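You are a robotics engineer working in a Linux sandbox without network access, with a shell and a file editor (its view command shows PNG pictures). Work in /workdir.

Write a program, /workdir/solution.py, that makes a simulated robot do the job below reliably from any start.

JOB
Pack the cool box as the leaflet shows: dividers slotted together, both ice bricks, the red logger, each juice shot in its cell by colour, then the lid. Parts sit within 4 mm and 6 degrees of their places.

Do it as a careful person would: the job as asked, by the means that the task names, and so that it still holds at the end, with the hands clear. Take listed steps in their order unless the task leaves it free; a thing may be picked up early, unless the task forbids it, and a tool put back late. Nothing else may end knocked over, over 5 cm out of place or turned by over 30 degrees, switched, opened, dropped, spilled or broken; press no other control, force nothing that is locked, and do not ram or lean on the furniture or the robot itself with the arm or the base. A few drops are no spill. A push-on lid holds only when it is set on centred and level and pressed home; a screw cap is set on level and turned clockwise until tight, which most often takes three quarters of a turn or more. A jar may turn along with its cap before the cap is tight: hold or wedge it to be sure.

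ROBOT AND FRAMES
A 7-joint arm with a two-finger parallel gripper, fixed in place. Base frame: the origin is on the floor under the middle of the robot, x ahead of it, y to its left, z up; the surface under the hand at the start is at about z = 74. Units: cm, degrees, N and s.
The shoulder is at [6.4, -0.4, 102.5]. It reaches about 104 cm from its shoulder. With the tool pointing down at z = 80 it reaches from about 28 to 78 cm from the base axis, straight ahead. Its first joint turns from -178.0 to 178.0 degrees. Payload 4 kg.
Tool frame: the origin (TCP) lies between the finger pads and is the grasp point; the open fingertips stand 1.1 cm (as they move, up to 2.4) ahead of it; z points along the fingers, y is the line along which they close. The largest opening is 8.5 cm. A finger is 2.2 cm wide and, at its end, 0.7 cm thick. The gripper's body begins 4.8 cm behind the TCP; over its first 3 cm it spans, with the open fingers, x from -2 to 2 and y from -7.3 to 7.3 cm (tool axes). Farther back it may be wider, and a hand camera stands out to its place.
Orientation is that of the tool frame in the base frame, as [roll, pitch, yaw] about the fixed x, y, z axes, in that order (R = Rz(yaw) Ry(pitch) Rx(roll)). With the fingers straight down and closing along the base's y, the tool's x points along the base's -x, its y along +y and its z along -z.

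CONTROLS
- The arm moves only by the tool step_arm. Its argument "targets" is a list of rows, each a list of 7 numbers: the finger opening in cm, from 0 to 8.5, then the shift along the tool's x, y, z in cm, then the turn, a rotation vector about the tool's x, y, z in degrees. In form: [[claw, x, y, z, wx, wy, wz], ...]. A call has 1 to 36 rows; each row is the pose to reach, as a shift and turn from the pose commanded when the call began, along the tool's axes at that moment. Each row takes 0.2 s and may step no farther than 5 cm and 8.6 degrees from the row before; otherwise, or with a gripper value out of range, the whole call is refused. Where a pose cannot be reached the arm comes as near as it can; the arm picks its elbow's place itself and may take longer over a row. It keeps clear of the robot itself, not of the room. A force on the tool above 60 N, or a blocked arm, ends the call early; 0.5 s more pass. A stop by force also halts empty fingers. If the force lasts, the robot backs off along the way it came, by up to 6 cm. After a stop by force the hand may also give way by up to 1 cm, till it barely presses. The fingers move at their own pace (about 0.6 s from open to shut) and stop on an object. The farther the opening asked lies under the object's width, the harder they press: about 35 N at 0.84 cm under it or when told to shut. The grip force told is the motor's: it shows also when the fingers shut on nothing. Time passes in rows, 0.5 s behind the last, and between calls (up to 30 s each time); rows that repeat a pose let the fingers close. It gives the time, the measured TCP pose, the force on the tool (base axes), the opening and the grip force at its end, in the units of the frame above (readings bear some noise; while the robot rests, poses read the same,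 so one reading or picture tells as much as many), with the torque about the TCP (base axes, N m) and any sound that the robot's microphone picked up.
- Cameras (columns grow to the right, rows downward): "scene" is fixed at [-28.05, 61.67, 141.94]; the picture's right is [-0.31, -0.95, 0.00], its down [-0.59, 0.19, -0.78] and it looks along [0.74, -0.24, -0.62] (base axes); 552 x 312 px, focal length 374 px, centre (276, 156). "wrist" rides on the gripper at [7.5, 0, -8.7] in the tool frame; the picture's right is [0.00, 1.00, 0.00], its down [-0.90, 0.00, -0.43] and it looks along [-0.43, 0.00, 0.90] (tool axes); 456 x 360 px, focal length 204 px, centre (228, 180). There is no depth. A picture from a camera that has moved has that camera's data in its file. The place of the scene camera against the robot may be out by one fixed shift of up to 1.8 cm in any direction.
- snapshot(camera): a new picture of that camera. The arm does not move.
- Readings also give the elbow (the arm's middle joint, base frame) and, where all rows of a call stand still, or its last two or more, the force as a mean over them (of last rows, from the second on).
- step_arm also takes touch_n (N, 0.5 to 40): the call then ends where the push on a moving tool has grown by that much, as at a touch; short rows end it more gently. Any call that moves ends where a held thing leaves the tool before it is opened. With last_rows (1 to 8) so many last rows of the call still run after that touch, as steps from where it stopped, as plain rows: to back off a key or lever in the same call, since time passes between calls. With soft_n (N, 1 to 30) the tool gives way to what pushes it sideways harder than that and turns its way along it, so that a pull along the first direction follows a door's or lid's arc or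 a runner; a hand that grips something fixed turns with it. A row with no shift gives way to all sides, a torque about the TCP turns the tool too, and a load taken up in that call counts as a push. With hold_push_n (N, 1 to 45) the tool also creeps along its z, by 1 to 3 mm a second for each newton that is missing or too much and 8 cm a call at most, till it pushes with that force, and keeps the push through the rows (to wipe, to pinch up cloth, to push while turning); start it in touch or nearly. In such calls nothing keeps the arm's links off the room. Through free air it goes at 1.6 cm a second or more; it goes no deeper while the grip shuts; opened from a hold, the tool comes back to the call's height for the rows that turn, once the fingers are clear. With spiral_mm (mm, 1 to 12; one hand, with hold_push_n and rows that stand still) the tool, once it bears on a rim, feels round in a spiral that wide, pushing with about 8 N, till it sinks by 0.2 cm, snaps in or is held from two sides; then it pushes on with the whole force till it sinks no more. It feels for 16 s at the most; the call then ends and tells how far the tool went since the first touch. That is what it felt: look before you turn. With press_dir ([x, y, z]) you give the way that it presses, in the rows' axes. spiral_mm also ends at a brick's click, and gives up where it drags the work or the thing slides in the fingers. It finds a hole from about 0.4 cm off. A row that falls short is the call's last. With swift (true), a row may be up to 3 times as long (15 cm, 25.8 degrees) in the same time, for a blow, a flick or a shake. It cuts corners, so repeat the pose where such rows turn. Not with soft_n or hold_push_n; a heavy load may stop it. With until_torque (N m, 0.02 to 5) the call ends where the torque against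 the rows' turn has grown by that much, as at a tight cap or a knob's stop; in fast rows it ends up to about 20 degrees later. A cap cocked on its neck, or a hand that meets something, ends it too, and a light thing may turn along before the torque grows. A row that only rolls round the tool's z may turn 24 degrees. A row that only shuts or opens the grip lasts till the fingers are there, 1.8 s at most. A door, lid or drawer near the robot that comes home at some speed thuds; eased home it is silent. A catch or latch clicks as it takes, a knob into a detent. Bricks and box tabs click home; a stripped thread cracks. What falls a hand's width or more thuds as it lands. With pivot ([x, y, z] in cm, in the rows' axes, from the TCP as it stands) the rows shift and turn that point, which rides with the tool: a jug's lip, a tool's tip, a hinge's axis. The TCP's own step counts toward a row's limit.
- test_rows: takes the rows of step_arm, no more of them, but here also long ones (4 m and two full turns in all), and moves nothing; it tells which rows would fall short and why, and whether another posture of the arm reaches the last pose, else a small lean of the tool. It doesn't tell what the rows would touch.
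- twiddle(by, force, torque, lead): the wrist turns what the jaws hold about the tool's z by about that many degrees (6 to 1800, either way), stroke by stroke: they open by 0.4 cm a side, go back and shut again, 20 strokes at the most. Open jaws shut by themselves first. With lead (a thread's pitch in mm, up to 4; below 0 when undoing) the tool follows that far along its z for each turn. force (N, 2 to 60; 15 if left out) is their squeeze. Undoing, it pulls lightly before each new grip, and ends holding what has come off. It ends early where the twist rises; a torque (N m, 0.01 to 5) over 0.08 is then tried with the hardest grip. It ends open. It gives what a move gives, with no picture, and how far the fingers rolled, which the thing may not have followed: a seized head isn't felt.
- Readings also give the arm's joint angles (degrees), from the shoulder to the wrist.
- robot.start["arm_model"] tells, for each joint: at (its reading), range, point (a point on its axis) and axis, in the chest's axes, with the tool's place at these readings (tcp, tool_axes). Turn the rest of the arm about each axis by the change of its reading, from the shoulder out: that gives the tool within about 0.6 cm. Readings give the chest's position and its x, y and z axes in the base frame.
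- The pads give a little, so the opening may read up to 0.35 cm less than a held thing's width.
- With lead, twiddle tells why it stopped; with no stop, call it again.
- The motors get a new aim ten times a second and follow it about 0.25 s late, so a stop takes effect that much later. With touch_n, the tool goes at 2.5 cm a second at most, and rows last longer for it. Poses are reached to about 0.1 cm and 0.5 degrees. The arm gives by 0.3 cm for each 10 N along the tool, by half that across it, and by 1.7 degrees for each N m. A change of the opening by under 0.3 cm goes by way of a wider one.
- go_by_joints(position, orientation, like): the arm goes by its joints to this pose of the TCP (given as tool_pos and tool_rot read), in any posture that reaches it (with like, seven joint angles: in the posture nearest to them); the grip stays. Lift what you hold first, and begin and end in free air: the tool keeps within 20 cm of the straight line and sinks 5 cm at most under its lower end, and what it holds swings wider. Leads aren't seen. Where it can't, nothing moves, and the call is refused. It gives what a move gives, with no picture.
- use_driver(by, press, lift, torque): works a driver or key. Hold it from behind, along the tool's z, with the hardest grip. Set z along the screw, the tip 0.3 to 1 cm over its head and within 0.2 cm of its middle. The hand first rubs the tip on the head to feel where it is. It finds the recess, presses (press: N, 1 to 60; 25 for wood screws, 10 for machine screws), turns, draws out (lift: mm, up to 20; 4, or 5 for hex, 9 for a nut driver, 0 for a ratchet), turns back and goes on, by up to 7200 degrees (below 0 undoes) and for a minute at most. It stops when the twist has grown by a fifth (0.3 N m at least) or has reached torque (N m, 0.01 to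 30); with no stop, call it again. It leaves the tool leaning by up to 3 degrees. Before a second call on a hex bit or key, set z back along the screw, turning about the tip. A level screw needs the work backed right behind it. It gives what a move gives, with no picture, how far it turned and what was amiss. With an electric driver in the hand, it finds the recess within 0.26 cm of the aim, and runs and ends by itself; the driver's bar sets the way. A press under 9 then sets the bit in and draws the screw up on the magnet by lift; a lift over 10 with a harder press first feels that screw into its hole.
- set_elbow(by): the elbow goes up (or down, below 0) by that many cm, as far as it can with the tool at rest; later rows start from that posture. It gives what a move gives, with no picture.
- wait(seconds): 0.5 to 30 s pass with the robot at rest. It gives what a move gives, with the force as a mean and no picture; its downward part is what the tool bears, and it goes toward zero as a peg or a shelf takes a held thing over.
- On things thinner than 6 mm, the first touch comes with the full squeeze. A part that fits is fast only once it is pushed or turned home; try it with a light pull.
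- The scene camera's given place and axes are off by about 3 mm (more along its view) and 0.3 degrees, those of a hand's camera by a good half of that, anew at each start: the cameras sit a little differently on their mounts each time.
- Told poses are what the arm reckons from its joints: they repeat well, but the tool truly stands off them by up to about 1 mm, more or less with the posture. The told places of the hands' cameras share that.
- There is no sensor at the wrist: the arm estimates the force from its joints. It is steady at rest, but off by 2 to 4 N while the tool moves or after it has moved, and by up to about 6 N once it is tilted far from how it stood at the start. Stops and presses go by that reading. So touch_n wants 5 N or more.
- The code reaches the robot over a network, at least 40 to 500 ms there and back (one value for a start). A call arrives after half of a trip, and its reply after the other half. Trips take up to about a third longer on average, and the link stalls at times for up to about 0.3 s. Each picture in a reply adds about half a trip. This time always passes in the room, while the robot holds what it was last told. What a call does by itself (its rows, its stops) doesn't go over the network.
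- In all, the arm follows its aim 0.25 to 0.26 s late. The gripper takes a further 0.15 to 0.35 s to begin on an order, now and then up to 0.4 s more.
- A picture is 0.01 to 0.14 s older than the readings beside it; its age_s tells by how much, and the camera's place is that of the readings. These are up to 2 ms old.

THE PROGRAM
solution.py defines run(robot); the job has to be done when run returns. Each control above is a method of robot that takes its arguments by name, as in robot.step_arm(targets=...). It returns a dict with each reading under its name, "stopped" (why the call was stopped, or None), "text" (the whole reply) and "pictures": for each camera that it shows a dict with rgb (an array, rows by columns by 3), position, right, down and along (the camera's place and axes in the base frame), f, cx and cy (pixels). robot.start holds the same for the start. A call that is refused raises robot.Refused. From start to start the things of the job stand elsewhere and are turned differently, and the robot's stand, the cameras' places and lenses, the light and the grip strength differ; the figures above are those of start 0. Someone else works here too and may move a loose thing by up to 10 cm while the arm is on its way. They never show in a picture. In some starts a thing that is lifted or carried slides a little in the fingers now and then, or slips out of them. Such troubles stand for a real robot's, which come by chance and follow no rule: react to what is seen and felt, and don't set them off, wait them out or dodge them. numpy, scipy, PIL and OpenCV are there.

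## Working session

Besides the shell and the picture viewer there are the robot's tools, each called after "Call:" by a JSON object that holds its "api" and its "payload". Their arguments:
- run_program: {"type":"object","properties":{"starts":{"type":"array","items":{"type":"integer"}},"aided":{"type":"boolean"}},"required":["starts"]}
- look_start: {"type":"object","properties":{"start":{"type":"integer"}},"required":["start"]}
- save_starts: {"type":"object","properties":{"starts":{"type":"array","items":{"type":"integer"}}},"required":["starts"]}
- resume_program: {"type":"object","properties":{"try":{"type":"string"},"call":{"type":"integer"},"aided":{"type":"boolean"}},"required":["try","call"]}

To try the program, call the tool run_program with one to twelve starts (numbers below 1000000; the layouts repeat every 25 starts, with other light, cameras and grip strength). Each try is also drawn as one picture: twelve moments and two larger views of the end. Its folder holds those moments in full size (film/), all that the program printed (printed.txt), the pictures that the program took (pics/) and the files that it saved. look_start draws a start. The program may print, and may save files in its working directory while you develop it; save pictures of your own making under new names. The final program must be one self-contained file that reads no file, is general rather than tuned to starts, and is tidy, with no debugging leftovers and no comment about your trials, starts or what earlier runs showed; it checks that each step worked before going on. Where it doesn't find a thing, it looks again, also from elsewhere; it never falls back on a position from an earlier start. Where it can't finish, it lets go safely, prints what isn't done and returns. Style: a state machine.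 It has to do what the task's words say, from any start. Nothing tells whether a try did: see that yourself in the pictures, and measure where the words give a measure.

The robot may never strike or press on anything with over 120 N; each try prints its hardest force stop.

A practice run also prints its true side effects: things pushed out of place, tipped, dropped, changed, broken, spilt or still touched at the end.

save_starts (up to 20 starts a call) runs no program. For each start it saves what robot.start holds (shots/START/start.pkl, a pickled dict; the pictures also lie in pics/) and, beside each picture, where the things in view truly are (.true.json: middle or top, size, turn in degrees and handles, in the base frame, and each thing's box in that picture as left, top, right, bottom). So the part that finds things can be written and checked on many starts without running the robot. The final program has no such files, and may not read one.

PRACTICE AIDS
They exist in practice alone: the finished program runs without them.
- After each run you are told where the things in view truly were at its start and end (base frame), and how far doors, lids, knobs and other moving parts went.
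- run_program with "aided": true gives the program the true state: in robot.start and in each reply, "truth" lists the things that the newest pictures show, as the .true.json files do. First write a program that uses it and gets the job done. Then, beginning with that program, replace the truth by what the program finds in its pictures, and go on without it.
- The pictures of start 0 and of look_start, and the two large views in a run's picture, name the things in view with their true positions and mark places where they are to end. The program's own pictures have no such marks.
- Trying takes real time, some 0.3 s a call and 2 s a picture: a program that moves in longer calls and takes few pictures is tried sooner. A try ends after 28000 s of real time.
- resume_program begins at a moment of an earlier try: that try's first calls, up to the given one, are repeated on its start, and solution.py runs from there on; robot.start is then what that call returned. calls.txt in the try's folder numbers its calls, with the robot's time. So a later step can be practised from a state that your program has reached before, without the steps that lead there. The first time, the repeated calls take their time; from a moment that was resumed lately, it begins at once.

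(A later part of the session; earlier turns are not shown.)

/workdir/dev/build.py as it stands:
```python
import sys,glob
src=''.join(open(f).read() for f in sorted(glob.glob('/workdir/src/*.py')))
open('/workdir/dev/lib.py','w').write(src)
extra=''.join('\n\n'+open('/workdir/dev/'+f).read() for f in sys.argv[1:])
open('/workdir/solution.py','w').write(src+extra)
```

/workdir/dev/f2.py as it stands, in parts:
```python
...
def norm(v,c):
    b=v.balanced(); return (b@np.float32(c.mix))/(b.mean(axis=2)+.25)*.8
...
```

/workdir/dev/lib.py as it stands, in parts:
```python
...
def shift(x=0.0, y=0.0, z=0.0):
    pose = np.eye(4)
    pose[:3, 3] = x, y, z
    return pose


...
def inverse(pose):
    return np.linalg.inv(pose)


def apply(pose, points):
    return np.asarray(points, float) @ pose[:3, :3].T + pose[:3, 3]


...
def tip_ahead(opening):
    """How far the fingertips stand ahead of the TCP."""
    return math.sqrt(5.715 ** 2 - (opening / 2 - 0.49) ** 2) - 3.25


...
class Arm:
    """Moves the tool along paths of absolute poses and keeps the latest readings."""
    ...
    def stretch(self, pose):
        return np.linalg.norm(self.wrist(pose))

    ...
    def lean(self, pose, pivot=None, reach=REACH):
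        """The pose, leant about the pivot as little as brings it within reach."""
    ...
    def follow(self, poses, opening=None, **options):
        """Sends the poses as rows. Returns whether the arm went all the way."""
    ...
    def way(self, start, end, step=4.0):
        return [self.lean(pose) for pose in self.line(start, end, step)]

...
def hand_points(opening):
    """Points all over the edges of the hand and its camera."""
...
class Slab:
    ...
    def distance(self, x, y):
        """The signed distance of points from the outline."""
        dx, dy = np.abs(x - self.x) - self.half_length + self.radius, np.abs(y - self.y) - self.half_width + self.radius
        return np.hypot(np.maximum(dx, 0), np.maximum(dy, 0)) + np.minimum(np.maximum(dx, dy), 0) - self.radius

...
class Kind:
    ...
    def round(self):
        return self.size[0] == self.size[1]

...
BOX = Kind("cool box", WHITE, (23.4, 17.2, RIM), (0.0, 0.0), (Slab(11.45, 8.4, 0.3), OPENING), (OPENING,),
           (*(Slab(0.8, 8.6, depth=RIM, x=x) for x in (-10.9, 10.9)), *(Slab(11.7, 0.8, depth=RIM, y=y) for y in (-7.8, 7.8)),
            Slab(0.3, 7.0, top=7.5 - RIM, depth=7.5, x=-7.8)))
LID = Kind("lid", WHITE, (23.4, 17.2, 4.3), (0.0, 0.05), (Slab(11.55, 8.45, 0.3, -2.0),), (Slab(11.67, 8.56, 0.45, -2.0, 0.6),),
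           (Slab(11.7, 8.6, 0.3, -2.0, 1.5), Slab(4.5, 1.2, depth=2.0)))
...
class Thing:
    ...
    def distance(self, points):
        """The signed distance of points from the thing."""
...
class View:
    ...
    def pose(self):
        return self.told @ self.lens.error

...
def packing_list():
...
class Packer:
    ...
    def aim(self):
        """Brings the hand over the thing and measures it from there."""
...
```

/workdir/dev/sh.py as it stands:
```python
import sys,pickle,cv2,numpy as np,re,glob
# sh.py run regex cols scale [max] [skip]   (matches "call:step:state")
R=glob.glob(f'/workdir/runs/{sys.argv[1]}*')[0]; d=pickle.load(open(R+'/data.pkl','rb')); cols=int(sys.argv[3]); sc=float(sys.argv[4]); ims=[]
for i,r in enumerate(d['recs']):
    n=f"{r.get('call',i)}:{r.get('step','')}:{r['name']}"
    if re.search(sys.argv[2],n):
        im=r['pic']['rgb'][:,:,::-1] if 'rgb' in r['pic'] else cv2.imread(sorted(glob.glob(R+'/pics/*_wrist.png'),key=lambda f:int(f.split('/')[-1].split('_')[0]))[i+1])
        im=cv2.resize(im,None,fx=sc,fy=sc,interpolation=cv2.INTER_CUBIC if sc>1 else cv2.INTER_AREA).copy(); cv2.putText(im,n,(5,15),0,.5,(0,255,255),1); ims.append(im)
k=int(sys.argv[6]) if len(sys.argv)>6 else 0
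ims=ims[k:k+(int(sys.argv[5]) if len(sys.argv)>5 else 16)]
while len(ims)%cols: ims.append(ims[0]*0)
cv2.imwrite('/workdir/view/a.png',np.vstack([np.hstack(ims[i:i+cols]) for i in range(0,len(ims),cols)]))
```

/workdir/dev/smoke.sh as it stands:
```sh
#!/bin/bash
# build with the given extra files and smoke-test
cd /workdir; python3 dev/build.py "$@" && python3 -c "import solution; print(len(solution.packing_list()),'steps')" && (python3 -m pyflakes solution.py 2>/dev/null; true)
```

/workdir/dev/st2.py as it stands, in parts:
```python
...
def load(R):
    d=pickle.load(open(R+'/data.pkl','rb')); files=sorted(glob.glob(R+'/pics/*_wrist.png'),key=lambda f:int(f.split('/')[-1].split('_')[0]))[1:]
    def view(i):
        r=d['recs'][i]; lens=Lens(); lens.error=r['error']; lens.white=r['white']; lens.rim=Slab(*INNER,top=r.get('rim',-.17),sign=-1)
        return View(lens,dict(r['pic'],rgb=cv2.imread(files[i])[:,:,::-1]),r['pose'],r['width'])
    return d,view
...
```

Call:
{"api": "run_program", "payload": {"starts": [414,424,425,426,427,428,429,430,431,432,433,435], "aided": true}}

```text
start 414: the program ran to its end; ended at 709 s after 381 calls; force stops 0; side effects: none; picture: runs/046_start414/film.png
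truly, at the start (base frame, cm): white cool box middle [58.4, 50.4, 79.7], turned 46.0 degrees; white foam lid middle [38.0, 67.6, 76.1], turned 152.0 degrees; long card divider middle [22.7, 57.7, 77.9], turned -41.0 degrees; short card divider middle [16.0, 58.7, 77.9], turned -41.0 degrees; short card divider middle [24.7, 51.3, 77.9], turned -41.0 degrees; short card divider middle [13.7, 56.0, 77.9], turned -41.0 degrees; red temperature logger middle [41.8, 40.9, 78.1], turned 82.0 degrees; blue ice brick middle [71.2, 27.8, 78.8], turned -44.0 degrees; blue ice brick middle [75.4, 32.1, 78.8], turned -44.0 degrees; orange juice shot middle [64.1, 24.4, 78.6], turned -44.0 degrees; green juice shot middle [45.7, 27.5, 78.2], turned 90.0 degrees; green juice shot middle [68.1, 20.5, 78.6], turned 30.0 degrees; orange juice shot middle [76.9, 9.9, 78.2], turned -134.0 degrees; purple juice shot middle [59.1, 19.2, 78.6], turned 104.0 degrees; orange juice shot middle [55.5, 13.6, 78.2], turned -130.0 degrees; orange juice shot middle [60.0, 28.3, 78.6], turned 178.0 degrees
truly, at the end (base frame, cm): white cool box middle [58.7, 50.5, 79.7], turned 47.0 degrees; white foam lid middle [58.6, 50.6, 86.8], turned 47.0 degrees; grey cold tray middle [67.9, 24.3, 74.8], turned -44.0 degrees
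The cool box is packed and shut.
notes 14:moved2 final n14 pos(0.23, 0, 5) ang(0.05, 1, 1) | t 708.8 calls 381 fmax 22

start 424: the program ran to its end; ended at 747 s after 392 calls; force stops 0; side effects: none; picture: runs/046_start424/film.png
truly, at the start (base frame, cm): white cool box middle [46.2, 43.4, 79.7], turned 44.0 degrees; white foam lid middle [32.4, 66.5, 76.1], turned 121.0 degrees; long card divider middle [16.2, 53.2, 77.9], turned -65.0 degrees; short card divider middle [10.6, 56.8, 77.9], turned -65.0 degrees; short card divider middle [15.4, 46.5, 77.9], turned -65.0 degrees; short card divider middle [7.3, 55.3, 77.9], turned -65.0 degrees; red temperature logger middle [33.0, 34.4, 78.1], turned 172.0 degrees; blue ice brick middle [60.1, 24.5, 78.8], turned -45.0 degrees; blue ice brick middle [64.3, 28.7, 78.8], turned -45.0 degrees; orange juice shot middle [52.9, 21.2, 78.6], turned -45.0 degrees; green juice shot middle [32.7, 22.7, 78.2], turned -14.0 degrees; green juice shot middle [56.9, 17.3, 78.6], turned 29.0 degrees; orange juice shot middle [67.4, 6.4, 78.2], turned -128.0 degrees; purple juice shot middle [46.6, 14.6, 78.6], turned -142.0 degrees; orange juice shot middle [46.5, 6.4, 78.2], turned -143.0 degrees; orange juice shot middle [48.9, 25.2, 78.6], turned 177.0 degrees
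truly, at the end (base frame, cm): white cool box middle [46.3, 43.6, 79.7], turned 44.0 degrees; white foam lid middle [46.3, 43.5, 86.8], turned 44.0 degrees; grey cold tray middle [56.7, 21.1, 74.8], turned -45.0 degrees
The cool box is packed and shut.
notes 3:CHOOSE>SURVEY@87 10:moved2 final n14 pos(0.18, 0, 9) ang(0.1, 1, 1) | t 747.3 calls 392 fmax 25

start 425: the program ran to its end; ended at 811 s after 393 calls; force stops 0; side effects: none; picture: runs/046_start425/film.png
truly, at the start (base frame, cm): white cool box middle [47.2, 42.0, 79.7], turned -114.0 degrees; white foam lid middle [40.3, 75.5, 76.1], turned -53.0 degrees; long card divider middle [24.7, 59.9, 77.9], turned -38.0 degrees; short card divider middle [18.0, 60.7, 77.9], turned -38.0 degrees; short card divider middle [27.0, 53.6, 77.9], turned -38.0 degrees; short card divider middle [15.8, 57.8, 77.9], turned -38.0 degrees; red temperature logger middle [27.8, 47.4, 78.9], turned 32.0 degrees; blue ice brick middle [70.7, 28.0, 78.8], turned -45.0 degrees; blue ice brick middle [75.0, 32.2, 78.8], turned -45.0 degrees; orange juice shot middle [63.5, 24.7, 78.6], turned -45.0 degrees; green juice shot middle [54.4, 23.6, 78.6], turned -8.0 degrees; green juice shot middle [67.5, 20.8, 78.6], turned 29.0 degrees; orange juice shot middle [66.3, 11.7, 78.6], turned 66.0 degrees; purple juice shot middle [58.4, 19.7, 78.6], turned 103.0 degrees; orange juice shot middle [62.4, 15.7, 78.6], turned 140.0 degrees; orange juice shot middle [59.5, 28.7, 78.6], turned 177.0 degrees
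truly, at the end (base frame, cm): white cool box middle [47.3, 42.2, 79.7], turned -114.0 degrees; white foam lid middle [47.2, 42.2, 86.8], turned -114.0 degrees; black divider rack middle [22.5, 57.1, 75.1], turned -38.0 degrees
The cool box is packed and shut.
notes 14:CARRY>LOCATE@344 (now 0.2 off, tilt 0) final n14 pos(0.18, 0, 14) ang(0.12, 1, 2) | t 810.6 calls 393 fmax 23

start 426: the program ran to its end; ended at 810 s after 396 calls; force stops 0; side effects: none; picture: runs/046_start426/film.png
truly, at the start (base frame, cm): white cool box middle [38.8, 47.9, 79.7], turned -128.0 degrees; white foam lid middle [31.3, 80.3, 76.1], turned 36.0 degrees; long card divider middle [17.8, 67.1, 77.9], turned -39.0 degrees; short card divider middle [11.2, 68.0, 77.9], turned -39.0 degrees; short card divider middle [20.0, 60.7, 77.9], turned -39.0 degrees; short card divider middle [8.9, 65.2, 77.9], turned -39.0 degrees; red temperature logger middle [16.4, 58.6, 78.9], turned 75.0 degrees; blue ice brick middle [63.6, 35.1, 78.8], turned -45.0 degrees; blue ice brick middle [67.9, 39.3, 78.8], turned -45.0 degrees; orange juice shot middle [56.4, 31.8, 78.6], turned -45.0 degrees; green juice shot middle [45.8, 30.4, 78.6], turned 32.0 degrees; green juice shot middle [60.4, 27.9, 78.6], turned 29.0 degrees; orange juice shot middle [59.3, 18.8, 78.6], turned 66.0 degrees; purple juice shot middle [46.8, 20.8, 78.2], turned 83.0 degrees; orange juice shot middle [55.3, 22.8, 78.6], turned 140.0 degrees; orange juice shot middle [52.5, 35.8, 78.6], turned 177.0 degrees
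truly, at the end (base frame, cm): white cool box middle [38.5, 48.1, 79.7], turned -128.0 degrees; white foam lid middle [38.4, 48.1, 86.8], turned 52.0 degrees; black divider rack middle [15.6, 64.4, 75.1], turned -39.0 degrees; grey cold tray middle [60.2, 31.7, 74.8], turned -45.0 degrees
The cool box is packed and shut.
notes final n14 pos(0.23, 0, 10) ang(0.1, 1, 1) 15:catch0.4 15:catch0.3 | t 810.4 calls 396 fmax 27

start 427: the program ran to its end; ended at 684 s after 383 calls; force stops 0; side effects: none; picture: runs/046_start427/film.png
truly, at the start (base frame, cm): white cool box middle [51.4, 51.3, 79.7], turned 48.0 degrees; white foam lid middle [39.2, 77.0, 76.1], turned 85.0 degrees; long card divider middle [24.8, 65.8, 77.9], turned -45.0 degrees; short card divider middle [18.2, 67.3, 77.9], turned -45.0 degrees; short card divider middle [26.3, 59.3, 77.9], turned -45.0 degrees; short card divider middle [15.7, 64.8, 77.9], turned -45.0 degrees; red temperature logger middle [29.1, 51.6, 78.1], turned -136.0 degrees; blue ice brick middle [70.7, 35.1, 78.8], turned -45.0 degrees; blue ice brick middle [75.0, 39.3, 78.8], turned -45.0 degrees; orange juice shot middle [63.5, 31.8, 78.6], turned -45.0 degrees; green juice shot middle [44.0, 32.4, 78.2], turned -84.0 degrees; green juice shot middle [67.5, 27.9, 78.6], turned 29.0 degrees; orange juice shot middle [56.3, 18.5, 78.2], turned 72.0 degrees; purple juice shot middle [58.4, 26.7, 78.6], turned 103.0 degrees; orange juice shot middle [62.4, 22.8, 78.6], turned 140.0 degrees; orange juice shot middle [59.5, 35.8, 78.6], turned 177.0 degrees
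truly, at the end (base frame, cm): white cool box middle [51.7, 51.5, 79.7], turned 48.0 degrees; white foam lid middle [51.7, 51.5, 86.8], turned 48.0 degrees; grey cold tray middle [67.3, 31.7, 74.8], turned -45.0 degrees
The cool box is packed and shut.
notes final n14 pos(0.19, 0, 11) ang(0.12, 2, 2) | t 683.9 calls 383 fmax 25

start 428: the program ran to its end; ended at 741 s after 392 calls; force stops 0; side effects: none; picture: runs/046_start428/film.png
truly, at the start (base frame, cm): white cool box middle [51.0, 49.6, 79.7], turned 40.0 degrees; white foam lid middle [38.4, 77.7, 76.1], turned -169.0 degrees; long card divider middle [21.2, 63.9, 77.9], turned -45.0 degrees; short card divider middle [14.6, 65.3, 77.9], turned -45.0 degrees; short card divider middle [22.7, 57.3, 77.9], turned -45.0 degrees; short card divider middle [12.1, 62.7, 77.9], turned -45.0 degrees; red temperature logger middle [29.8, 47.5, 78.1], turned 147.0 degrees; blue ice brick middle [67.2, 31.5, 78.8], turned -45.0 degrees; blue ice brick middle [71.4, 35.8, 78.8], turned -45.0 degrees; orange juice shot middle [60.0, 28.3, 78.6], turned -45.0 degrees; green juice shot middle [47.9, 19.7, 78.2], turned -70.0 degrees; green juice shot middle [63.9, 24.3, 78.6], turned 29.0 degrees; orange juice shot middle [65.2, 9.1, 78.2], turned -41.0 degrees; purple juice shot middle [54.9, 23.2, 78.6], turned 103.0 degrees; orange juice shot middle [58.8, 19.2, 78.6], turned 140.0 degrees; orange juice shot middle [56.0, 32.2, 78.6], turned 177.0 degrees
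truly, at the end (base frame, cm): white cool box middle [51.1, 49.8, 79.7], turned 40.0 degrees; white foam lid middle [51.1, 49.8, 86.8], turned -139.0 degrees; grey cold tray middle [63.8, 28.1, 74.8], turned -45.0 degrees
The cool box is packed and shut.
notes 2:CARRY>LOCATE@74 (now 0.1 off, tilt 0) final n14 pos(0.25, 0, 8) ang(0.06, 1, 0) | t 741.2 calls 392 fmax 22

start 429: the program ran to its end; ended at 746 s after 384 calls; force stops 0; side effects: none; picture: runs/046_start429/film.png
truly, at the start (base frame, cm): white cool box middle [47.5, 49.1, 79.7], turned 144.0 degrees; white foam lid middle [29.9, 70.3, 76.1], turned -51.0 degrees; long card divider middle [17.7, 58.8, 77.9], turned -45.0 degrees; short card divider middle [11.2, 60.2, 77.9], turned -45.0 degrees; short card divider middle [19.2, 52.2, 77.9], turned -45.0 degrees; short card divider middle [8.6, 57.7, 77.9], turned -45.0 degrees; red temperature logger middle [27.6, 44.3, 78.1], turned -58.0 degrees; blue ice brick middle [63.6, 28.0, 78.8], turned -45.0 degrees; blue ice brick middle [67.9, 32.2, 78.8], turned -45.0 degrees; orange juice shot middle [56.4, 24.7, 78.6], turned -45.0 degrees; green juice shot middle [47.4, 23.6, 78.6], turned -8.0 degrees; green juice shot middle [59.5, 19.8, 78.6], turned -122.0 degrees; orange juice shot middle [54.4, 6.5, 78.2], turned -69.0 degrees; purple juice shot middle [39.6, 26.7, 78.2], turned -100.0 degrees; orange juice shot middle [55.3, 15.7, 78.6], turned 140.0 degrees; orange juice shot middle [52.5, 28.7, 78.6], turned 177.0 degrees
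truly, at the end (base frame, cm): white cool box middle [47.5, 49.1, 79.7], turned 144.0 degrees; white foam lid middle [47.4, 49.1, 86.8], turned 144.0 degrees; cool box leaflet middle [71.7, 71.2, 87.3], turned -37.0 degrees; grey cold tray middle [60.2, 24.6, 74.8], turned -45.0 degrees
The cool box is packed and shut.
notes 13:moved2 final n14 pos(0.25, 0, 7) ang(0.08, 1, 1) | t 745.9 calls 384 fmax 20

start 430: the program ran to its end; ended at 780 s after 386 calls; force stops 0; side effects: none; picture: runs/046_start430/film.png
truly, at the start (base frame, cm): white cool box middle [48.8, 43.1, 79.7], turned -129.0 degrees; white foam lid middle [39.5, 69.7, 76.1], turned 50.0 degrees; long card divider middle [24.8, 58.8, 77.9], turned -45.0 degrees; short card divider middle [18.2, 60.2, 77.9], turned -45.0 degrees; short card divider middle [26.3, 52.2, 77.9], turned -45.0 degrees; short card divider middle [15.7, 57.7, 77.9], turned -45.0 degrees; red temperature logger middle [34.1, 46.7, 78.1], turned -102.0 degrees; blue ice brick middle [70.7, 28.0, 78.8], turned -45.0 degrees; blue ice brick middle [75.0, 32.2, 78.8], turned -45.0 degrees; orange juice shot middle [63.5, 24.7, 78.6], turned -45.0 degrees; green juice shot middle [54.4, 23.6, 78.6], turned -8.0 degrees; green juice shot middle [67.5, 20.8, 78.6], turned 29.0 degrees; orange juice shot middle [75.3, 6.2, 78.2], turned -61.0 degrees; purple juice shot middle [58.4, 19.7, 78.6], turned 103.0 degrees; orange juice shot middle [54.9, 12.7, 78.2], turned 98.0 degrees; orange juice shot middle [59.5, 28.7, 78.6], turned 177.0 degrees
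truly, at the end (base frame, cm): white cool box middle [48.7, 43.2, 79.7], turned -129.0 degrees; white foam lid middle [48.7, 43.1, 86.8], turned 51.0 degrees; black divider rack middle [22.3, 56.2, 75.1], turned -45.0 degrees; grey cold tray middle [67.3, 24.6, 74.8], turned -45.0 degrees
The cool box is packed and shut.
notes final n14 pos(0.2, 0, 10) ang(0.08, 1, 1) | t 779.8 calls 386 fmax 22

start 431: the program ran to its end; ended at 833 s after 393 calls; force stops 0; side effects: none; picture: runs/046_start431/film.png
truly, at the start (base frame, cm): white cool box middle [50.4, 42.2, 79.7], turned 42.0 degrees; white foam lid middle [37.2, 69.9, 76.1], turned 79.0 degrees; long card divider middle [20.7, 54.3, 77.9], turned -52.0 degrees; short card divider middle [14.4, 56.6, 77.9], turned -52.0 degrees; short card divider middle [21.4, 47.6, 77.9], turned -52.0 degrees; short card divider middle [11.5, 54.4, 77.9], turned -52.0 degrees; red temperature logger middle [28.0, 34.3, 78.1], turned -15.0 degrees; blue ice brick middle [67.2, 24.5, 78.8], turned -45.0 degrees; blue ice brick middle [71.4, 28.7, 78.8], turned -45.0 degrees; orange juice shot middle [60.0, 21.2, 78.6], turned -45.0 degrees; green juice shot middle [52.0, 20.2, 78.6], turned -120.0 degrees; green juice shot middle [63.9, 17.3, 78.6], turned 29.0 degrees; orange juice shot middle [75.0, 1.7, 78.2], turned -147.0 degrees; purple juice shot middle [48.2, 12.7, 78.2], turned -163.0 degrees; orange juice shot middle [55.3, 5.2, 78.2], turned 87.0 degrees; orange juice shot middle [56.0, 25.2, 78.6], turned 177.0 degrees
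truly, at the end (base frame, cm): white cool box middle [50.6, 42.3, 79.7], turned 42.0 degrees; white foam lid middle [50.6, 42.3, 86.8], turned 42.0 degrees; grey cold tray middle [63.8, 21.1, 74.8], turned -45.0 degrees
The cool box is packed and shut.
notes 3:CHOOSE>SURVEY@86 final n14 pos(0.15, 0, 10) ang(0.05, 0, 0) | t 832.4 calls 393 fmax 21

start 432: the program ran to its end; ended at 832 s after 384 calls; force stops 0; side effects: none; picture: runs/046_start432/film.png
truly, at the start (base frame, cm): white cool box middle [50.4, 42.0, 79.7], turned 51.0 degrees; white foam lid middle [34.1, 65.0, 76.1], turned 147.0 degrees; long card divider middle [21.1, 56.3, 77.9], turned -40.0 degrees; short card divider middle [14.4, 57.2, 77.9], turned -40.0 degrees; short card divider middle [23.2, 49.9, 77.9], turned -40.0 degrees; short card divider middle [12.1, 54.5, 77.9], turned -40.0 degrees; red temperature logger middle [34.4, 34.4, 78.1], turned -174.0 degrees; blue ice brick middle [66.1, 24.2, 78.8], turned -46.0 degrees; blue ice brick middle [70.4, 28.3, 78.8], turned -46.0 degrees; orange juice shot middle [58.9, 21.0, 78.6], turned -46.0 degrees; green juice shot middle [49.8, 20.0, 78.6], turned -9.0 degrees; green juice shot middle [64.4, 14.0, 78.6], turned -52.0 degrees; orange juice shot middle [77.8, 3.3, 78.2], turned -37.0 degrees; purple juice shot middle [53.7, 16.0, 78.6], turned 102.0 degrees; orange juice shot middle [57.6, 12.0, 78.6], turned 139.0 degrees; orange juice shot middle [55.0, 25.0, 78.6], turned 176.0 degrees
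truly, at the end (base frame, cm): white cool box middle [50.3, 42.4, 79.7], turned 51.0 degrees; white foam lid middle [50.2, 42.4, 86.8], turned 51.0 degrees; grey cold tray middle [62.7, 20.8, 74.8], turned -46.0 degrees
The cool box is packed and shut.
notes 14:moved2 final n14 pos(0.17, 0, 11) ang(0.06, 1, 2) | t 832.1 calls 384 fmax 23

start 433: the program ran to its end; ended at 853 s after 472 calls; force stops 0; side effects: none; picture: runs/046_start433/film.png
truly, at the start (base frame, cm): white cool box middle [57.3, 42.9, 79.7], turned 28.0 degrees; white foam lid middle [40.4, 61.6, 76.1], turned 54.0 degrees; long card divider middle [22.9, 51.0, 77.9], turned -48.0 degrees; short card divider middle [16.4, 52.9, 77.9], turned -48.0 degrees; short card divider middle [24.0, 44.4, 77.9], turned -48.0 degrees; short card divider middle [13.7, 50.5, 77.9], turned -48.0 degrees; red temperature logger middle [32.9, 35.2, 78.1], turned 93.0 degrees; blue ice brick middle [70.7, 20.9, 78.8], turned -45.0 degrees; blue ice brick middle [75.0, 25.2, 78.8], turned -45.0 degrees; orange juice shot middle [63.5, 17.7, 78.6], turned -45.0 degrees; green juice shot middle [54.4, 16.5, 78.6], turned -8.0 degrees; green juice shot middle [66.6, 8.9, 78.6], turned 2.0 degrees; orange juice shot middle [77.9, -5.1, 78.2], turned -6.0 degrees; purple juice shot middle [58.4, 12.6, 78.6], turned 103.0 degrees; orange juice shot middle [57.7, 2.8, 78.2], turned -52.0 degrees; orange juice shot middle [60.2, 23.1, 78.6], turned -108.0 degrees
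truly, at the end (base frame, cm): white cool box middle [57.7, 43.1, 79.7], turned 28.0 degrees; white foam lid middle [57.7, 43.0, 86.8], turned 28.0 degrees; grey cold tray middle [67.3, 17.5, 74.8], turned -45.0 degrees
The cool box is packed and shut.
notes 0:catch2.1 0:slid2.1/-0 12:CARRY>LOCATE@312 12:moved2 (now 6.3 off, tilt 84) 12:AIM>INSPECT@317 12:INSPECT>AIM@329 13:CHOOSE>SURVEY@371 13:moved3 13:PICK>INSPECT@397 13:INSPECT>TAKE_UP@406 13:SET_UP>INSPECT@416 13:INSPECT>AIM@424 final n14 pos(0.22, 0, 9) ang(0.05, 1, 2) | t 852.8 calls 472 fmax 25

start 435: the program ran to its end; ended at 1153 s after 616 calls; force stops 0; side effects: none; picture: runs/046_start435/film.png
truly, at the start (base frame, cm): white cool box middle [57.7, 50.0, 79.7], turned 35.0 degrees; white foam lid middle [45.7, 75.1, 76.1], turned 117.0 degrees; long card divider middle [28.3, 60.1, 77.9], turned -48.0 degrees; short card divider middle [21.8, 62.0, 77.9], turned -48.0 degrees; short card divider middle [29.4, 53.5, 77.9], turned -48.0 degrees; short card divider middle [19.1, 59.6, 77.9], turned -48.0 degrees; red temperature logger middle [40.5, 39.2, 78.1], turned -55.0 degrees; blue ice brick middle [74.2, 31.5, 78.8], turned -45.0 degrees; blue ice brick middle [78.5, 35.8, 78.8], turned -45.0 degrees; orange juice shot middle [67.0, 28.3, 78.6], turned -45.0 degrees; green juice shot middle [48.1, 34.5, 78.2], turned -59.0 degrees; green juice shot middle [71.0, 24.3, 78.6], turned 29.0 degrees; orange juice shot middle [71.2, 14.9, 78.6], turned -160.0 degrees; purple juice shot middle [54.6, 19.8, 78.2], turned -121.0 degrees; orange juice shot middle [61.2, 13.5, 78.2], turned -164.0 degrees; orange juice shot middle [63.1, 32.2, 78.6], turned 177.0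 degrees
truly, at the end (base frame, cm): white cool box middle [57.9, 50.1, 79.7], turned 35.0 degrees; white foam lid middle [48.9, 70.1, 76.1], turned 117.0 degrees; long card divider middle [59.0, 50.8, 78.7], turned -145.0 degrees; short card divider middle [62.7, 53.4, 78.7], turned -54.0 degrees; red temperature logger middle [50.5, 44.8, 79.7], turned -55.0 degrees; blue ice brick middle [55.5, 55.6, 80.0], turned 35.0 degrees; orange juice shot middle [56.0, 51.5, 79.8], turned -41.0 degrees; green juice shot middle [62.1, 50.3, 79.8], turned -69.0 degrees; green juice shot middle [58.6, 47.9, 79.8], turned 48.0 degrees; orange juice shot middle [59.6, 53.9, 79.8], turned -139.0 degrees; purple juice shot middle [63.1, 56.4, 79.8], turned -71.0 degrees; orange juice shot middle [55.0, 45.2, 79.8], turned -144.0 degrees; orange juice shot middle [65.8, 52.9, 79.8], turned -178.0 degrees; purple juice shot middle [52.5, 49.0, 79.8], turned -127.0 degrees; cool box leaflet middle [80.0, 81.4, 87.3], turned -36.0 degrees; black divider rack middle [25.6, 57.7, 75.1], turned -48.0 degrees
Not done: lid
notes final n14 pos(0.2, 0, 12) ang(0.06, 1, 1) 15:slid1.3/3 15:catch1.3 15:catch1.6 15:catch1.4 15:catch1.5 15:catch1.5 15:catch1.5 15:catch1.6 15:catch1.7 15:catch1.6 15:catch1.7 15:catch1.6 15:catch1.6 15:catch1.6 15:catch1.7 15:INSERT>PUT_BACK@461 15:PUT_BACK>SURVEY@465 15:PICK>LOCATE@491 15:PICK>INSPECT@502 15:INSPECT>AIM@514 15:PICK>LOCATE@522 15:PICK>INSPECT@533 15:INSPECT>AIM@545 15:PICK>LOCATE@553 15:PICK>INSPECT@564 15:INSPECT>AIM@576 15:PICK>LOCATE@584 15:PICK>INSPECT@595 15:INSPECT>AIM@607 15:PICK>FINISH@615 | t 1152.5 calls 616 fmax 5
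```

```bash
cd /workdir && grep -A400 "^AIM 15" runs/046_start435/log.txt | grep -v "search" | cut -c1-135 | sed 's/stopped in row \([0-9]*\): the force on the tool changed by as much a\?/row\1 touch/' > /tmp/l.txt; sed -n 1,34p /tmp/l.txt; echo ...; grep -A32 "^PUT_BACK" /tmp/l.txt; python3 dev/sh.py 046_start435 ':15:(align|aim)' 3 1.0 3
```

```text
AIM 15 lid call 355 t 626.7
      fit lid 1.00 d[-0.05  0.04 -0.03][ 0.    0.   -0.14] err[0.14 0.2  0.02] yaw0.3 tilt0.0/0
      fit lid 1.00 d[ 0.    0.01 -0.  ][0.   0.   0.04] err[0.14 0.2  0.02] yaw0.3 tilt0.0/0
PICK 15 lid call 359 t 635.1
    width 2.47 tilt 33 roll 68 lean 4.7
CARRY 15 lid call 362 t 642.4
ALIGN 15 lid call 363 t 648.2
      fit lid 0.31 d[ 0.02 -0.02 -0.29][-0.14  4.15 -0.2 ] err[-0.33 -0.06  0.98] yaw-1.7 tilt4.2/8
      fit lid 0.56 d[ 4.3  -0.31 -1.7 ][7.92 7.78 1.33] err[ 3.9  -0.15  0.17] yaw0.3 tilt11.0/8
      fit cool box 1.00 d[0.04 0.05 0.  ][ 0.    0.   -0.08] err[-0.05  0.26 -0.  ] yaw0.4 tilt0.0/0
    slide [ 0.44  0.01 -1.22] 3.4
    held err[ 3.89 -0.05 -0.38] yaw0.3 tilt11.0/8 w 2.45
INSERT 15 lid call 364 t 648.2
    call 369 row4 touch [-0.9  1.9  1.6] 2.45 
    left 1.35 [-0.7  2.5  0.2] lean 0.2
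ALIGN 15 lid call 370 t 664.2
      fit lid 0.37 d[ 0.71 -0.27 -0.48][ 0.03  3.13 -0.81] err[ 4.61 -0.2   0.25] yaw0.6 tilt3.1/7
      fit lid 0.54 d[ 1.11 -0.43 -0.62][ 0.52  4.25 -1.62] err[ 4.98 -0.26  0.24] yaw-0.2 tilt4.3/7
      fit cool box 1.00 d[ 0.05  0.08 -0.  ][-0.    0.   -0.06] err[ 0.05  0.23 -0.  ] yaw0.4 tilt0.0/0
    slide [-0.1  -0.12 -0.33] -1.4
    held err[ 4.98 -0.41 -0.14] yaw-0.2 tilt4.3/7 w 2.4
INSERT 15 lid call 371 t 664.2
    call 376 row4 touch [-0.9  0.7  0.4] 2.45 
    left 1.58 [0.4 0.9 0.4] lean 0.2
ALIGN 15 lid call 377 t 680.5
      fit lid 0.50 d[ 0.56 -0.01 -0.21][1.22 1.09 0.2 ] err[ 5.59 -0.32  0.24] yaw-0.2 tilt1.8/5
      fit lid 0.50 d[ 0.49 -0.25 -0.09][3.4  1.13 0.16] err[ 5.5  -0.47  0.38] yaw-0.2 tilt3.8/5
      fit cool box 0.99 d[ 0.08  0.04 -0.  ][-0.    0.   -0.14] err[ 0.07  0.19 -0.  ] yaw0.3 tilt0.0/0
    slide [-0.08  0.09 -0.09] -7.4
    held err[ 5.59 -0.29  0.11] yaw-0.2 tilt1.8/5 w 2.45
INSERT 15 lid call 378 t 680.5
    call 383 row5 touch [-0.6  1.2  1.2] 2.47 
    left 1.38 [-1.6  2.   0.1] lean 0.2
ALIGN 15 lid call 384 t 696.2
...
PUT_BACK 15 lid call 461 t 859.7
    call 463 row28 touch [-1.   1.3  1.4] 2.4 
SURVEY 15 lid call 465 t 873.1
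      fit cool box 1.00 d[ 0.39  0.14 -0.  ][-0.    0.   -0.36] err[ 0.01  0.17 -0.  ] yaw0.2 tilt0.0/0
CHOOSE 15 lid call 481 t 904.0
LOCATE 15 lid call 481 t 904.0
AIM 15 lid call 483 t 913.0
      fit lid 0.99 d[-0.15 -0.04 -0.02][ 0.    0.   -0.36] err[0.11 0.2  0.03] yaw0.1 tilt0.0/0
      fit lid 1.00 d[-0.02  0.01 -0.  ][0.   0.   0.03] err[0.09 0.22 0.03] yaw0.1 tilt0.0/0
PICK 15 lid call 487 t 921.2
    call 489 row5 touch [-1.4  0.6  0.4] 4.37 
LOCATE 15 lid call 491 t 929.2
AIM 15 lid call 494 t 933.1
      fit lid 1.00 d[ 0.   -0.01 -0.02][ 0.    0.   -0.37] err[0.11 0.19 0.03] yaw0.1 tilt0.0/0
      fit lid 1.00 d[-0.01  0.01 -0.  ][ 0.  0. -0.] err[0.11 0.2  0.03] yaw0.1 tilt0.0/0
PICK 15 lid call 498 t 941.5
    call 500 row5 touch [-1.2  0.6 -0.2] 4.49 
INSPECT 15 lid call 502 t 949.5
      fit lid 0.74 d[-0.43 -0.    1.1 ][ 0.    0.   -0.16] err[ 0.13  0.18 -0.05] yaw0.0 tilt0.0/0
      fit lid 0.76 d[-0.41 -0.04  1.1 ][ 0.4   0.16 -0.14] err[ 0.14  0.16 -0.05] yaw0.0 tilt0.4/0
      fit lid 0.74 d[ 0.02 -0.01 -0.1 ][ 0.    0.   -0.16] err[ 0.13  0.18 -0.05] yaw0.0 tilt0.0/0
      fit lid 0.76 d[ 0.04 -0.05 -0.1 ][ 0.41  0.16 -0.14] err[ 0.14  0.16 -0.05] yaw0.0 tilt0.4/0
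      fit lid 0.74 d[ 0.02 -0.01 -1.3 ][ 0.    0.   -1.35] err[ 0.13  0.18 -0.05] yaw0.0 tilt0.0/0
      fit lid 0.76 d[ 0.04 -0.05 -1.3 ][ 0.41  0.16 -1.33] err[ 0.14  0.16 -0.05] yaw0.0 tilt0.4/0
    inspect -> AIM [48.69 70.16 76.05] 0.76 angle 0 err[ 0.14  0.16 -0.05] yaw0.0 tilt0.4/0
AIM 15 lid call 514 t 962.5
      fit lid 0.99 d[-0.02  0.01  0.07][-0.    0.    0.02] err[0.13 0.17 0.02] yaw0.1 tilt0.4/0
      fit lid 1.00 d[-0.03  0.03 -0.  ][-0.    0.    0.03] err[0.1  0.2  0.02] yaw0.1 tilt0.4/0
PICK 15 lid call 518 t 976.0
    call 520 row4 touch [-2.1  0.7  1.9] 4.49 
LOCATE 15 lid call 522 t 983.9
AIM 15 lid call 525 t 987.9
      fit lid 1.00 d[-0.05  0.05 -0.03][ 0.    0.   -0.37] err[0.09 0.21 0.02] yaw0.1 tilt0.0/0
```

View /workdir/view/a.png

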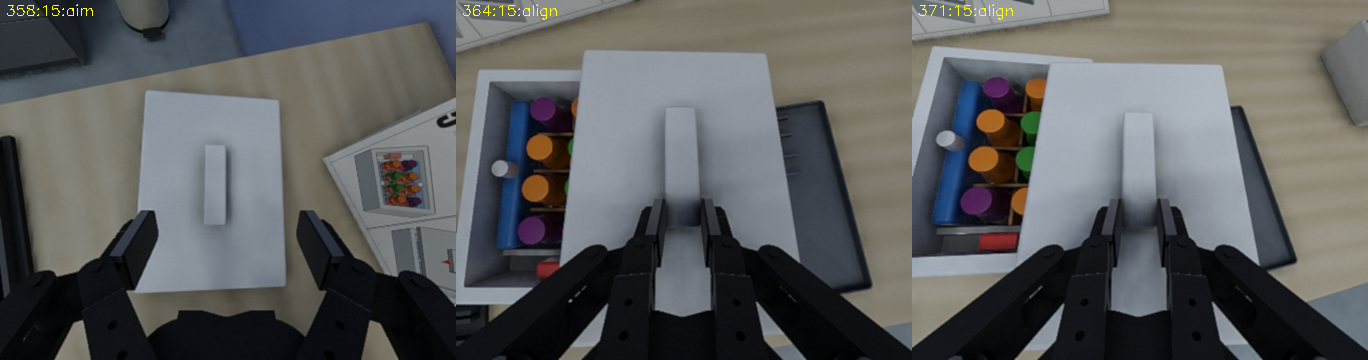

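```bash
cd /workdir/dev && cat > w6.py <<'E'
from st2 import *
d,view=load('/workdir/runs/046_start435')
class R: start=dict(d['start'],stopped=None)
arm=Arm(R); st=packing_list()[15]
for c in d['cps']:
    if c['step']==15 and c['state']=='PICK':
        pl=c['rest'][0]; T=c['thing'][1]; box=Thing(BOX,c['box'][1]); tips=[0,0,tip_ahead(2.4)]
        t=T@pl; t2=arm.lean(t,apply(t,tips)); pts=apply(t2,hand_points(4.4))
        ang=lambda p: round(math.degrees(math.acos(-p[2,2])),1)
        rel=inverse(T)@t2
        print(c['call'],'lid',T[:2,3],'tips in lid',apply(rel,tips),'tilt',ang(t),'->',ang(t2),'tool z',rel[:3,2],'tool y',rel[:3,1],'box gap',box.distance(pts).min().round(2),'lid gap',Thing(LID,T).distance(pts).min().round(2),'stretch',round(arm.stretch(t),1))
E
python3 w6.py; sed -n 487,492p ../runs/046_start435/calls.txt; cd ..; for f in runs/04[146]*/log.txt; do echo -n "$(echo $f | cut -c15-17): $(grep -A3 '^PICK 15' $f | grep -m1 'width' | sed 's/    width //; s/roll -\?[0-9]* //; s/tilt /t/; s/lean /l/') $(grep -A6 '^ALIGN 15' $f | grep -m1 slide | sed 's/ *slide//') | "; done
```

```text
359 lid [45.46 75.13] tips in lid [-3.   0.  -1.5] tilt 30.0 -> 32.6 tool z [ 0.53 -0.08 -0.84] tool y [-0.   -1.    0.09] box gap 5.69 lid gap -0.16 stretch 75.4
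487 lid [48.67 70.11] tips in lid [-3.  -0.  -1.5] tilt 30.0 -> 30.8 tool z [ 0.51 -0.03 -0.86] tool y [-0.   -1.    0.04] box gap 0.79 lid gap 0.01 stretch 73.8
498 lid [48.68 70.11] tips in lid [-3.  -0.  -1.5] tilt 30.0 -> 30.8 tool z [ 0.51 -0.03 -0.86] tool y [-0.   -1.    0.04] box gap 0.79 lid gap 0.01 stretch 73.8
518 lid [48.7  70.15] tips in lid [-3.  -0.  -1.5] tilt 29.8 -> 30.9 tool z [ 0.51 -0.04 -0.86] tool y [-0.   -1.    0.05] box gap 0.81 lid gap -0.01 stretch 74.0
529 lid [48.68 70.08] tips in lid [-3.  -0.  -1.5] tilt 30.0 -> 30.8 tool z [ 0.51 -0.03 -0.86] tool y [-0.   -1.    0.04] box gap 0.77 lid gap 0.02 stretch 73.7
549 lid [48.69 70.15] tips in lid [-3.  -0.  -1.5] tilt 29.8 -> 30.8 tool z [ 0.51 -0.04 -0.86] tool y [-0.   -1.    0.05] box gap 0.83 lid gap -0.01 stretch 74.0
560 lid [48.68 70.11] tips in lid [-3.   0.  -1.5] tilt 30.0 -> 30.9 tool z [ 0.51 -0.03 -0.86] tool y [-0.   -1.    0.04] box gap 0.79 lid gap 0.01 stretch 73.8
580 lid [48.69 70.14] tips in lid [-3.  -0.  -1.5] tilt 29.7 -> 30.8 tool z [ 0.51 -0.04 -0.86] tool y [-0.   -1.    0.05] box gap 0.82 lid gap -0.01 stretch 74.0
591 lid [48.68 70.1 ] tips in lid [-3.  -0.  -1.5] tilt 30.0 -> 30.8 tool z [ 0.51 -0.03 -0.86] tool y [-0.   -1.    0.04] box gap 0.78 lid gap 0.01 stretch 73.8
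611 lid [48.67 70.14] tips in lid [-3.  -0.  -1.5] tilt 29.8 -> 30.8 tool z [ 0.51 -0.04 -0.86] tool y [-0.   -1.    0.04] box gap 0.83 lid gap -0.01 stretch 74.0
487 921.2 s step_arm
488 924.8 s step_arm
489 926.4 s step_arm
490 927.1 s step_arm
491 929.2 s step_arm
492 930.2 s step_arm
400: 2.56 t27 l6.5  [ 0.16  0.28 -0.09] -2.4 | 401: 2.4 t21 l0.7  [-0.02 -0.05  0.05] 0.4 | 402: 2.39 t25 l0.0  [0.26 0.01 0.02] -0.4 | 403: 2.52 t28 l6.4  [0.28 0.05 0.03] -1.3 | 404: 2.39 t10 l0.1  [-0.09  0.14 -0.19] -0.2 | 405: 2.4 t10 l0.1  [ 0.02 -0.07  0.05] -0.3 | 406: 2.42 t10 l0.1  [ 0.03  0.03 -0.27] -0.1 | 407: 2.41 t10 l0.2  [0.1  0.09 0.02] -0.4 | 408: 2.39 t10 l0.1  [ 0.08  0.02 -0.03] -0.0 | 409: 2.41 t25 l0.2  [ 0.03 -0.22  0.01] -0.2 | 410: 2.51 t33 l5.2  [ 0.23 -0.01  0.11] -2.2 | 411: 2.42 t10 l0.1  [ 0.02 -0.1   0.08] -0.2 | 412: 2.4 t10 l0.2  [-0.03  0.17  0.03] -0.3 | 413: 2.52 t31 l5.4  [ 0.04  0.12 -0.06] -2.5 | 414:   | 415: 2.4 t10 l0.1  [-0.05  0.04  0.04] -0.1 | 416: 2.39 t20 l0.0  [0.08 0.05 0.03] -0.2 | 417: 2.42 t10 l0.2  [ 0.02 -0.03  0.08] -0.3 | 418: 2.42 t15 l0.3  [-0.07 -0.06  0.02] -0.2 | 419: 2.4 t10 l0.1  [ 0.03 -0.06  0.04] -0.2 | 420: 2.44 t10 l1.2  [0.14 0.08 0.09] -0.2 | 421: 2.4 t10 l0.1  [ 0.12 -0.01  0.12] -0.3 | 422: 2.41 t15 l0.1  [-0.05  0.03 -0.38] 1.6 | 423: 2.41 t10 l0.0  [-0.01 -0.    0.06] -0.3 | 414: 2.48 t10 l4.2  [-0.    0.11  0.02] -0.2 | 424: 2.4 t10 l0.2  [-0.01  0.09  0.02] -0.3 | 425: 2.54 t27 l6.7  [-0.07 -0.07 -0.02] -2.8 | 426: 2.4 t21 l0.7  [ 0.06 -0.    0.07] -0.5 | 427: 2.4 t25 l0.4  [ 0.02 -0.1   0.1 ] -0.2 | 428: 2.51 t28 l6.3  [ 0.06  0.06 -0.15] -3.2 | 429: 2.39 t10 l0.2  [0.17 0.18 0.04] -0.1 | 430: 2.41 t10 l0.0  [-0.01 -0.02  0.08] -0.2 | 431: 2.41 t10 l0.2  [-0.04  0.05  0.01] -0.4 | 432: 2.41 t10 l0.0  [ 0.02 -0.03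  0.12] -0.1 | 433: 2.41 t10 l0.1  [0.07 0.03 0.04] -0.1 | 435: 2.47 t33 l4.7  [ 0.44  0.01 -1.22] 3.4 | 
```

```bash
cd /workdir && cat > dev/inj11.py <<'E'
RESUME=('046_start435',487)
def inject(p,state,k,S):
    arm=p.arm; tips=[0,0,tip_ahead(2.4)]; t=p.thing.pose@p.planned; t=arm.lean(t,apply(t,tips))
    for h in (2.5,1.8,1.4,1.1,.8,.5,.2,0):
        arm.follow(arm.way(arm.aim,shift(z=h)@t,.5)+[arm.lean(shift(z=h)@t)]*2)
        R=arm.pose[:3,:3]; print(h,'F',arm.force,'tool F',R.T@arm.force,'tool T',R.T@np.array(S['last']['ft_torque']),'off',arm.pose[:3,3]-arm.aim[:3,3],'j',arm.joints[[1,3,5]])
        if np.linalg.norm(arm.force)>22: break
    raise SystemExit
E
dev/smoke.sh log.py inj11.py
```

```text
16 steps
```

Call:
{"api": "resume_program", "payload": {"try": "046_start435", "call": 487, "aided": true}}

```text
start 435: the program ran to its end; ended at 935 s after 8 calls; force stops 0; side effects: cool box is still touched; picture: runs/047_start435/film.png
truly, at the start (base frame, cm): white cool box middle [57.7, 50.0, 79.7], turned 35.0 degrees; white foam lid middle [45.7, 75.1, 76.1], turned 117.0 degrees; long card divider middle [28.3, 60.1, 77.9], turned -48.0 degrees; short card divider middle [21.8, 62.0, 77.9], turned -48.0 degrees; short card divider middle [29.4, 53.5, 77.9], turned -48.0 degrees; short card divider middle [19.1, 59.6, 77.9], turned -48.0 degrees; red temperature logger middle [40.5, 39.2, 78.1], turned -55.0 degrees; blue ice brick middle [74.2, 31.5, 78.8], turned -45.0 degrees; blue ice brick middle [78.5, 35.8, 78.8], turned -45.0 degrees; orange juice shot middle [67.0, 28.3, 78.6], turned -45.0 degrees; green juice shot middle [48.1, 34.5, 78.2], turned -59.0 degrees; green juice shot middle [71.0,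 24.3, 78.6], turned 29.0 degrees; orange juice shot middle [71.2, 14.9, 78.6], turned -160.0 degrees; purple juice shot middle [54.6, 19.8, 78.2], turned -121.0 degrees; orange juice shot middle [61.2, 13.5, 78.2], turned -164.0 degrees; orange juice shot middle [63.1, 32.2, 78.6], turned 177.0 degrees
truly, at the end (base frame, cm): white cool box middle [57.9, 50.1, 79.7], turned 35.0 degrees; white foam lid middle [48.9, 70.1, 76.1], turned 117.0 degrees; long card divider middle [59.0, 50.8, 78.7], turned -145.0 degrees; red temperature logger middle [50.5, 44.8, 79.7], turned -55.0 degrees; blue ice brick middle [55.5, 55.6, 80.0], turned 35.0 degrees; orange juice shot middle [56.0, 51.5, 79.8], turned -41.0 degrees; green juice shot middle [62.1, 50.3, 79.8], turned -69.0 degrees; green juice shot middle [58.6, 47.9, 79.8], turned 48.0 degrees; orange juice shot middle [59.6, 53.9, 79.8], turned -139.0 degrees; purple juice shot middle [63.1, 56.4, 79.8], turned -71.0 degrees; orange juice shot middle [55.0, 45.2, 79.8], turned -144.0 degrees; orange juice shot middle [65.8, 52.9, 79.8], turned -178.0 degrees; purple juice shot middle [52.5, 49.0, 79.8], turned -127.0 degrees; black divider rack middle [25.6, 57.7, 75.1], turned -48.0 degrees; cool box leaflet middle [80.0, 81.4, 87.3], turned -36.0 degrees; grey cold tray middle [70.9, 28.1, 74.8], turned -45.0 degrees
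2.5 F [-1.8  0.7 -0.4] tool F [ 1.06 -1.3   1.04] tool T [-0.4  -0.24 -0.09] off [-0.04  0.04  0.  ] j [79.7 17.2 72.1]
1.8 F [-0.3  0.9  2.3] tool F [ 1.97  0.25 -1.5 ] tool T [-0.3  -0.34 -0.08] off [-0.04 -0.03  0.24] j [79.6 18.1 71.3]
1.4 F [-1.8  0.4  5.7] tool F [ 3.89 -1.14 -4.41] tool T [-0.41 -0.74 -0.05] off [ 0.06 -0.02  0.58] j [79.4 18.4 70.9]
1.1 F [-2.5 -1.5  8.8] tool F [ 4.22 -2.42 -7.89] tool T [-0.49 -1.    0.06] off [0.15 0.02 0.83] j [79.  19.3 70. ]
0.8 F [-4.5 -3.3 11.7] tool F [  5.04  -4.79 -10.94] tool T [-0.5  -1.25  0.15] off [0.2  0.02 1.09] j [78.8 19.7 69.6]
0.5 F [-4.  -4.  14.3] tool F [  5.5   -4.47 -13.65] tool T [-0.51 -1.47  0.27] off [0.24 0.   1.35] j [78.7 19.9 69.4]
0.2 F [-7.1 -6.5 16.5] tool F [  5.73  -8.22 -16.27] tool T [-0.97 -1.64  0.49] off [0.35 0.02 1.57] j [79.  18.9 69.9]
0 F [-6.7 -6.3 17.8] tool F [  6.31  -7.66 -17.4 ] tool T [-0.82 -1.79  0.45] off [0.37 0.02 1.75] j [79.  19.1 69.8]
notes | t 935.4 calls 495 fmax 20
```

```bash
cd /workdir && ls runs/047_start435/film | tail -3; python3 - <<'E'
import cv2,glob,numpy as np
a=cv2.imread('runs/047_start435/film.png'); print(a.shape)
fs=sorted(glob.glob('runs/047_start435/film/*')); im=cv2.imread(fs[-1]); print(im.shape,fs[-1])
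b=cv2.imread('start0/pics/000_scene.png')
fs2=sorted(glob.glob('runs/043_start221/film/*')); c=cv2.imread(fs2[3])
cv2.imwrite('view/a.png',np.vstack([cv2.resize(x,(1104,624),interpolation=cv2.INTER_CUBIC) for x in (im,b)]))
E
```

```text
09_721s.png
10_809s.png
11_935s.png
(1000, 1280, 3)
(400, 640, 3) runs/047_start435/film/11_935s.png
```

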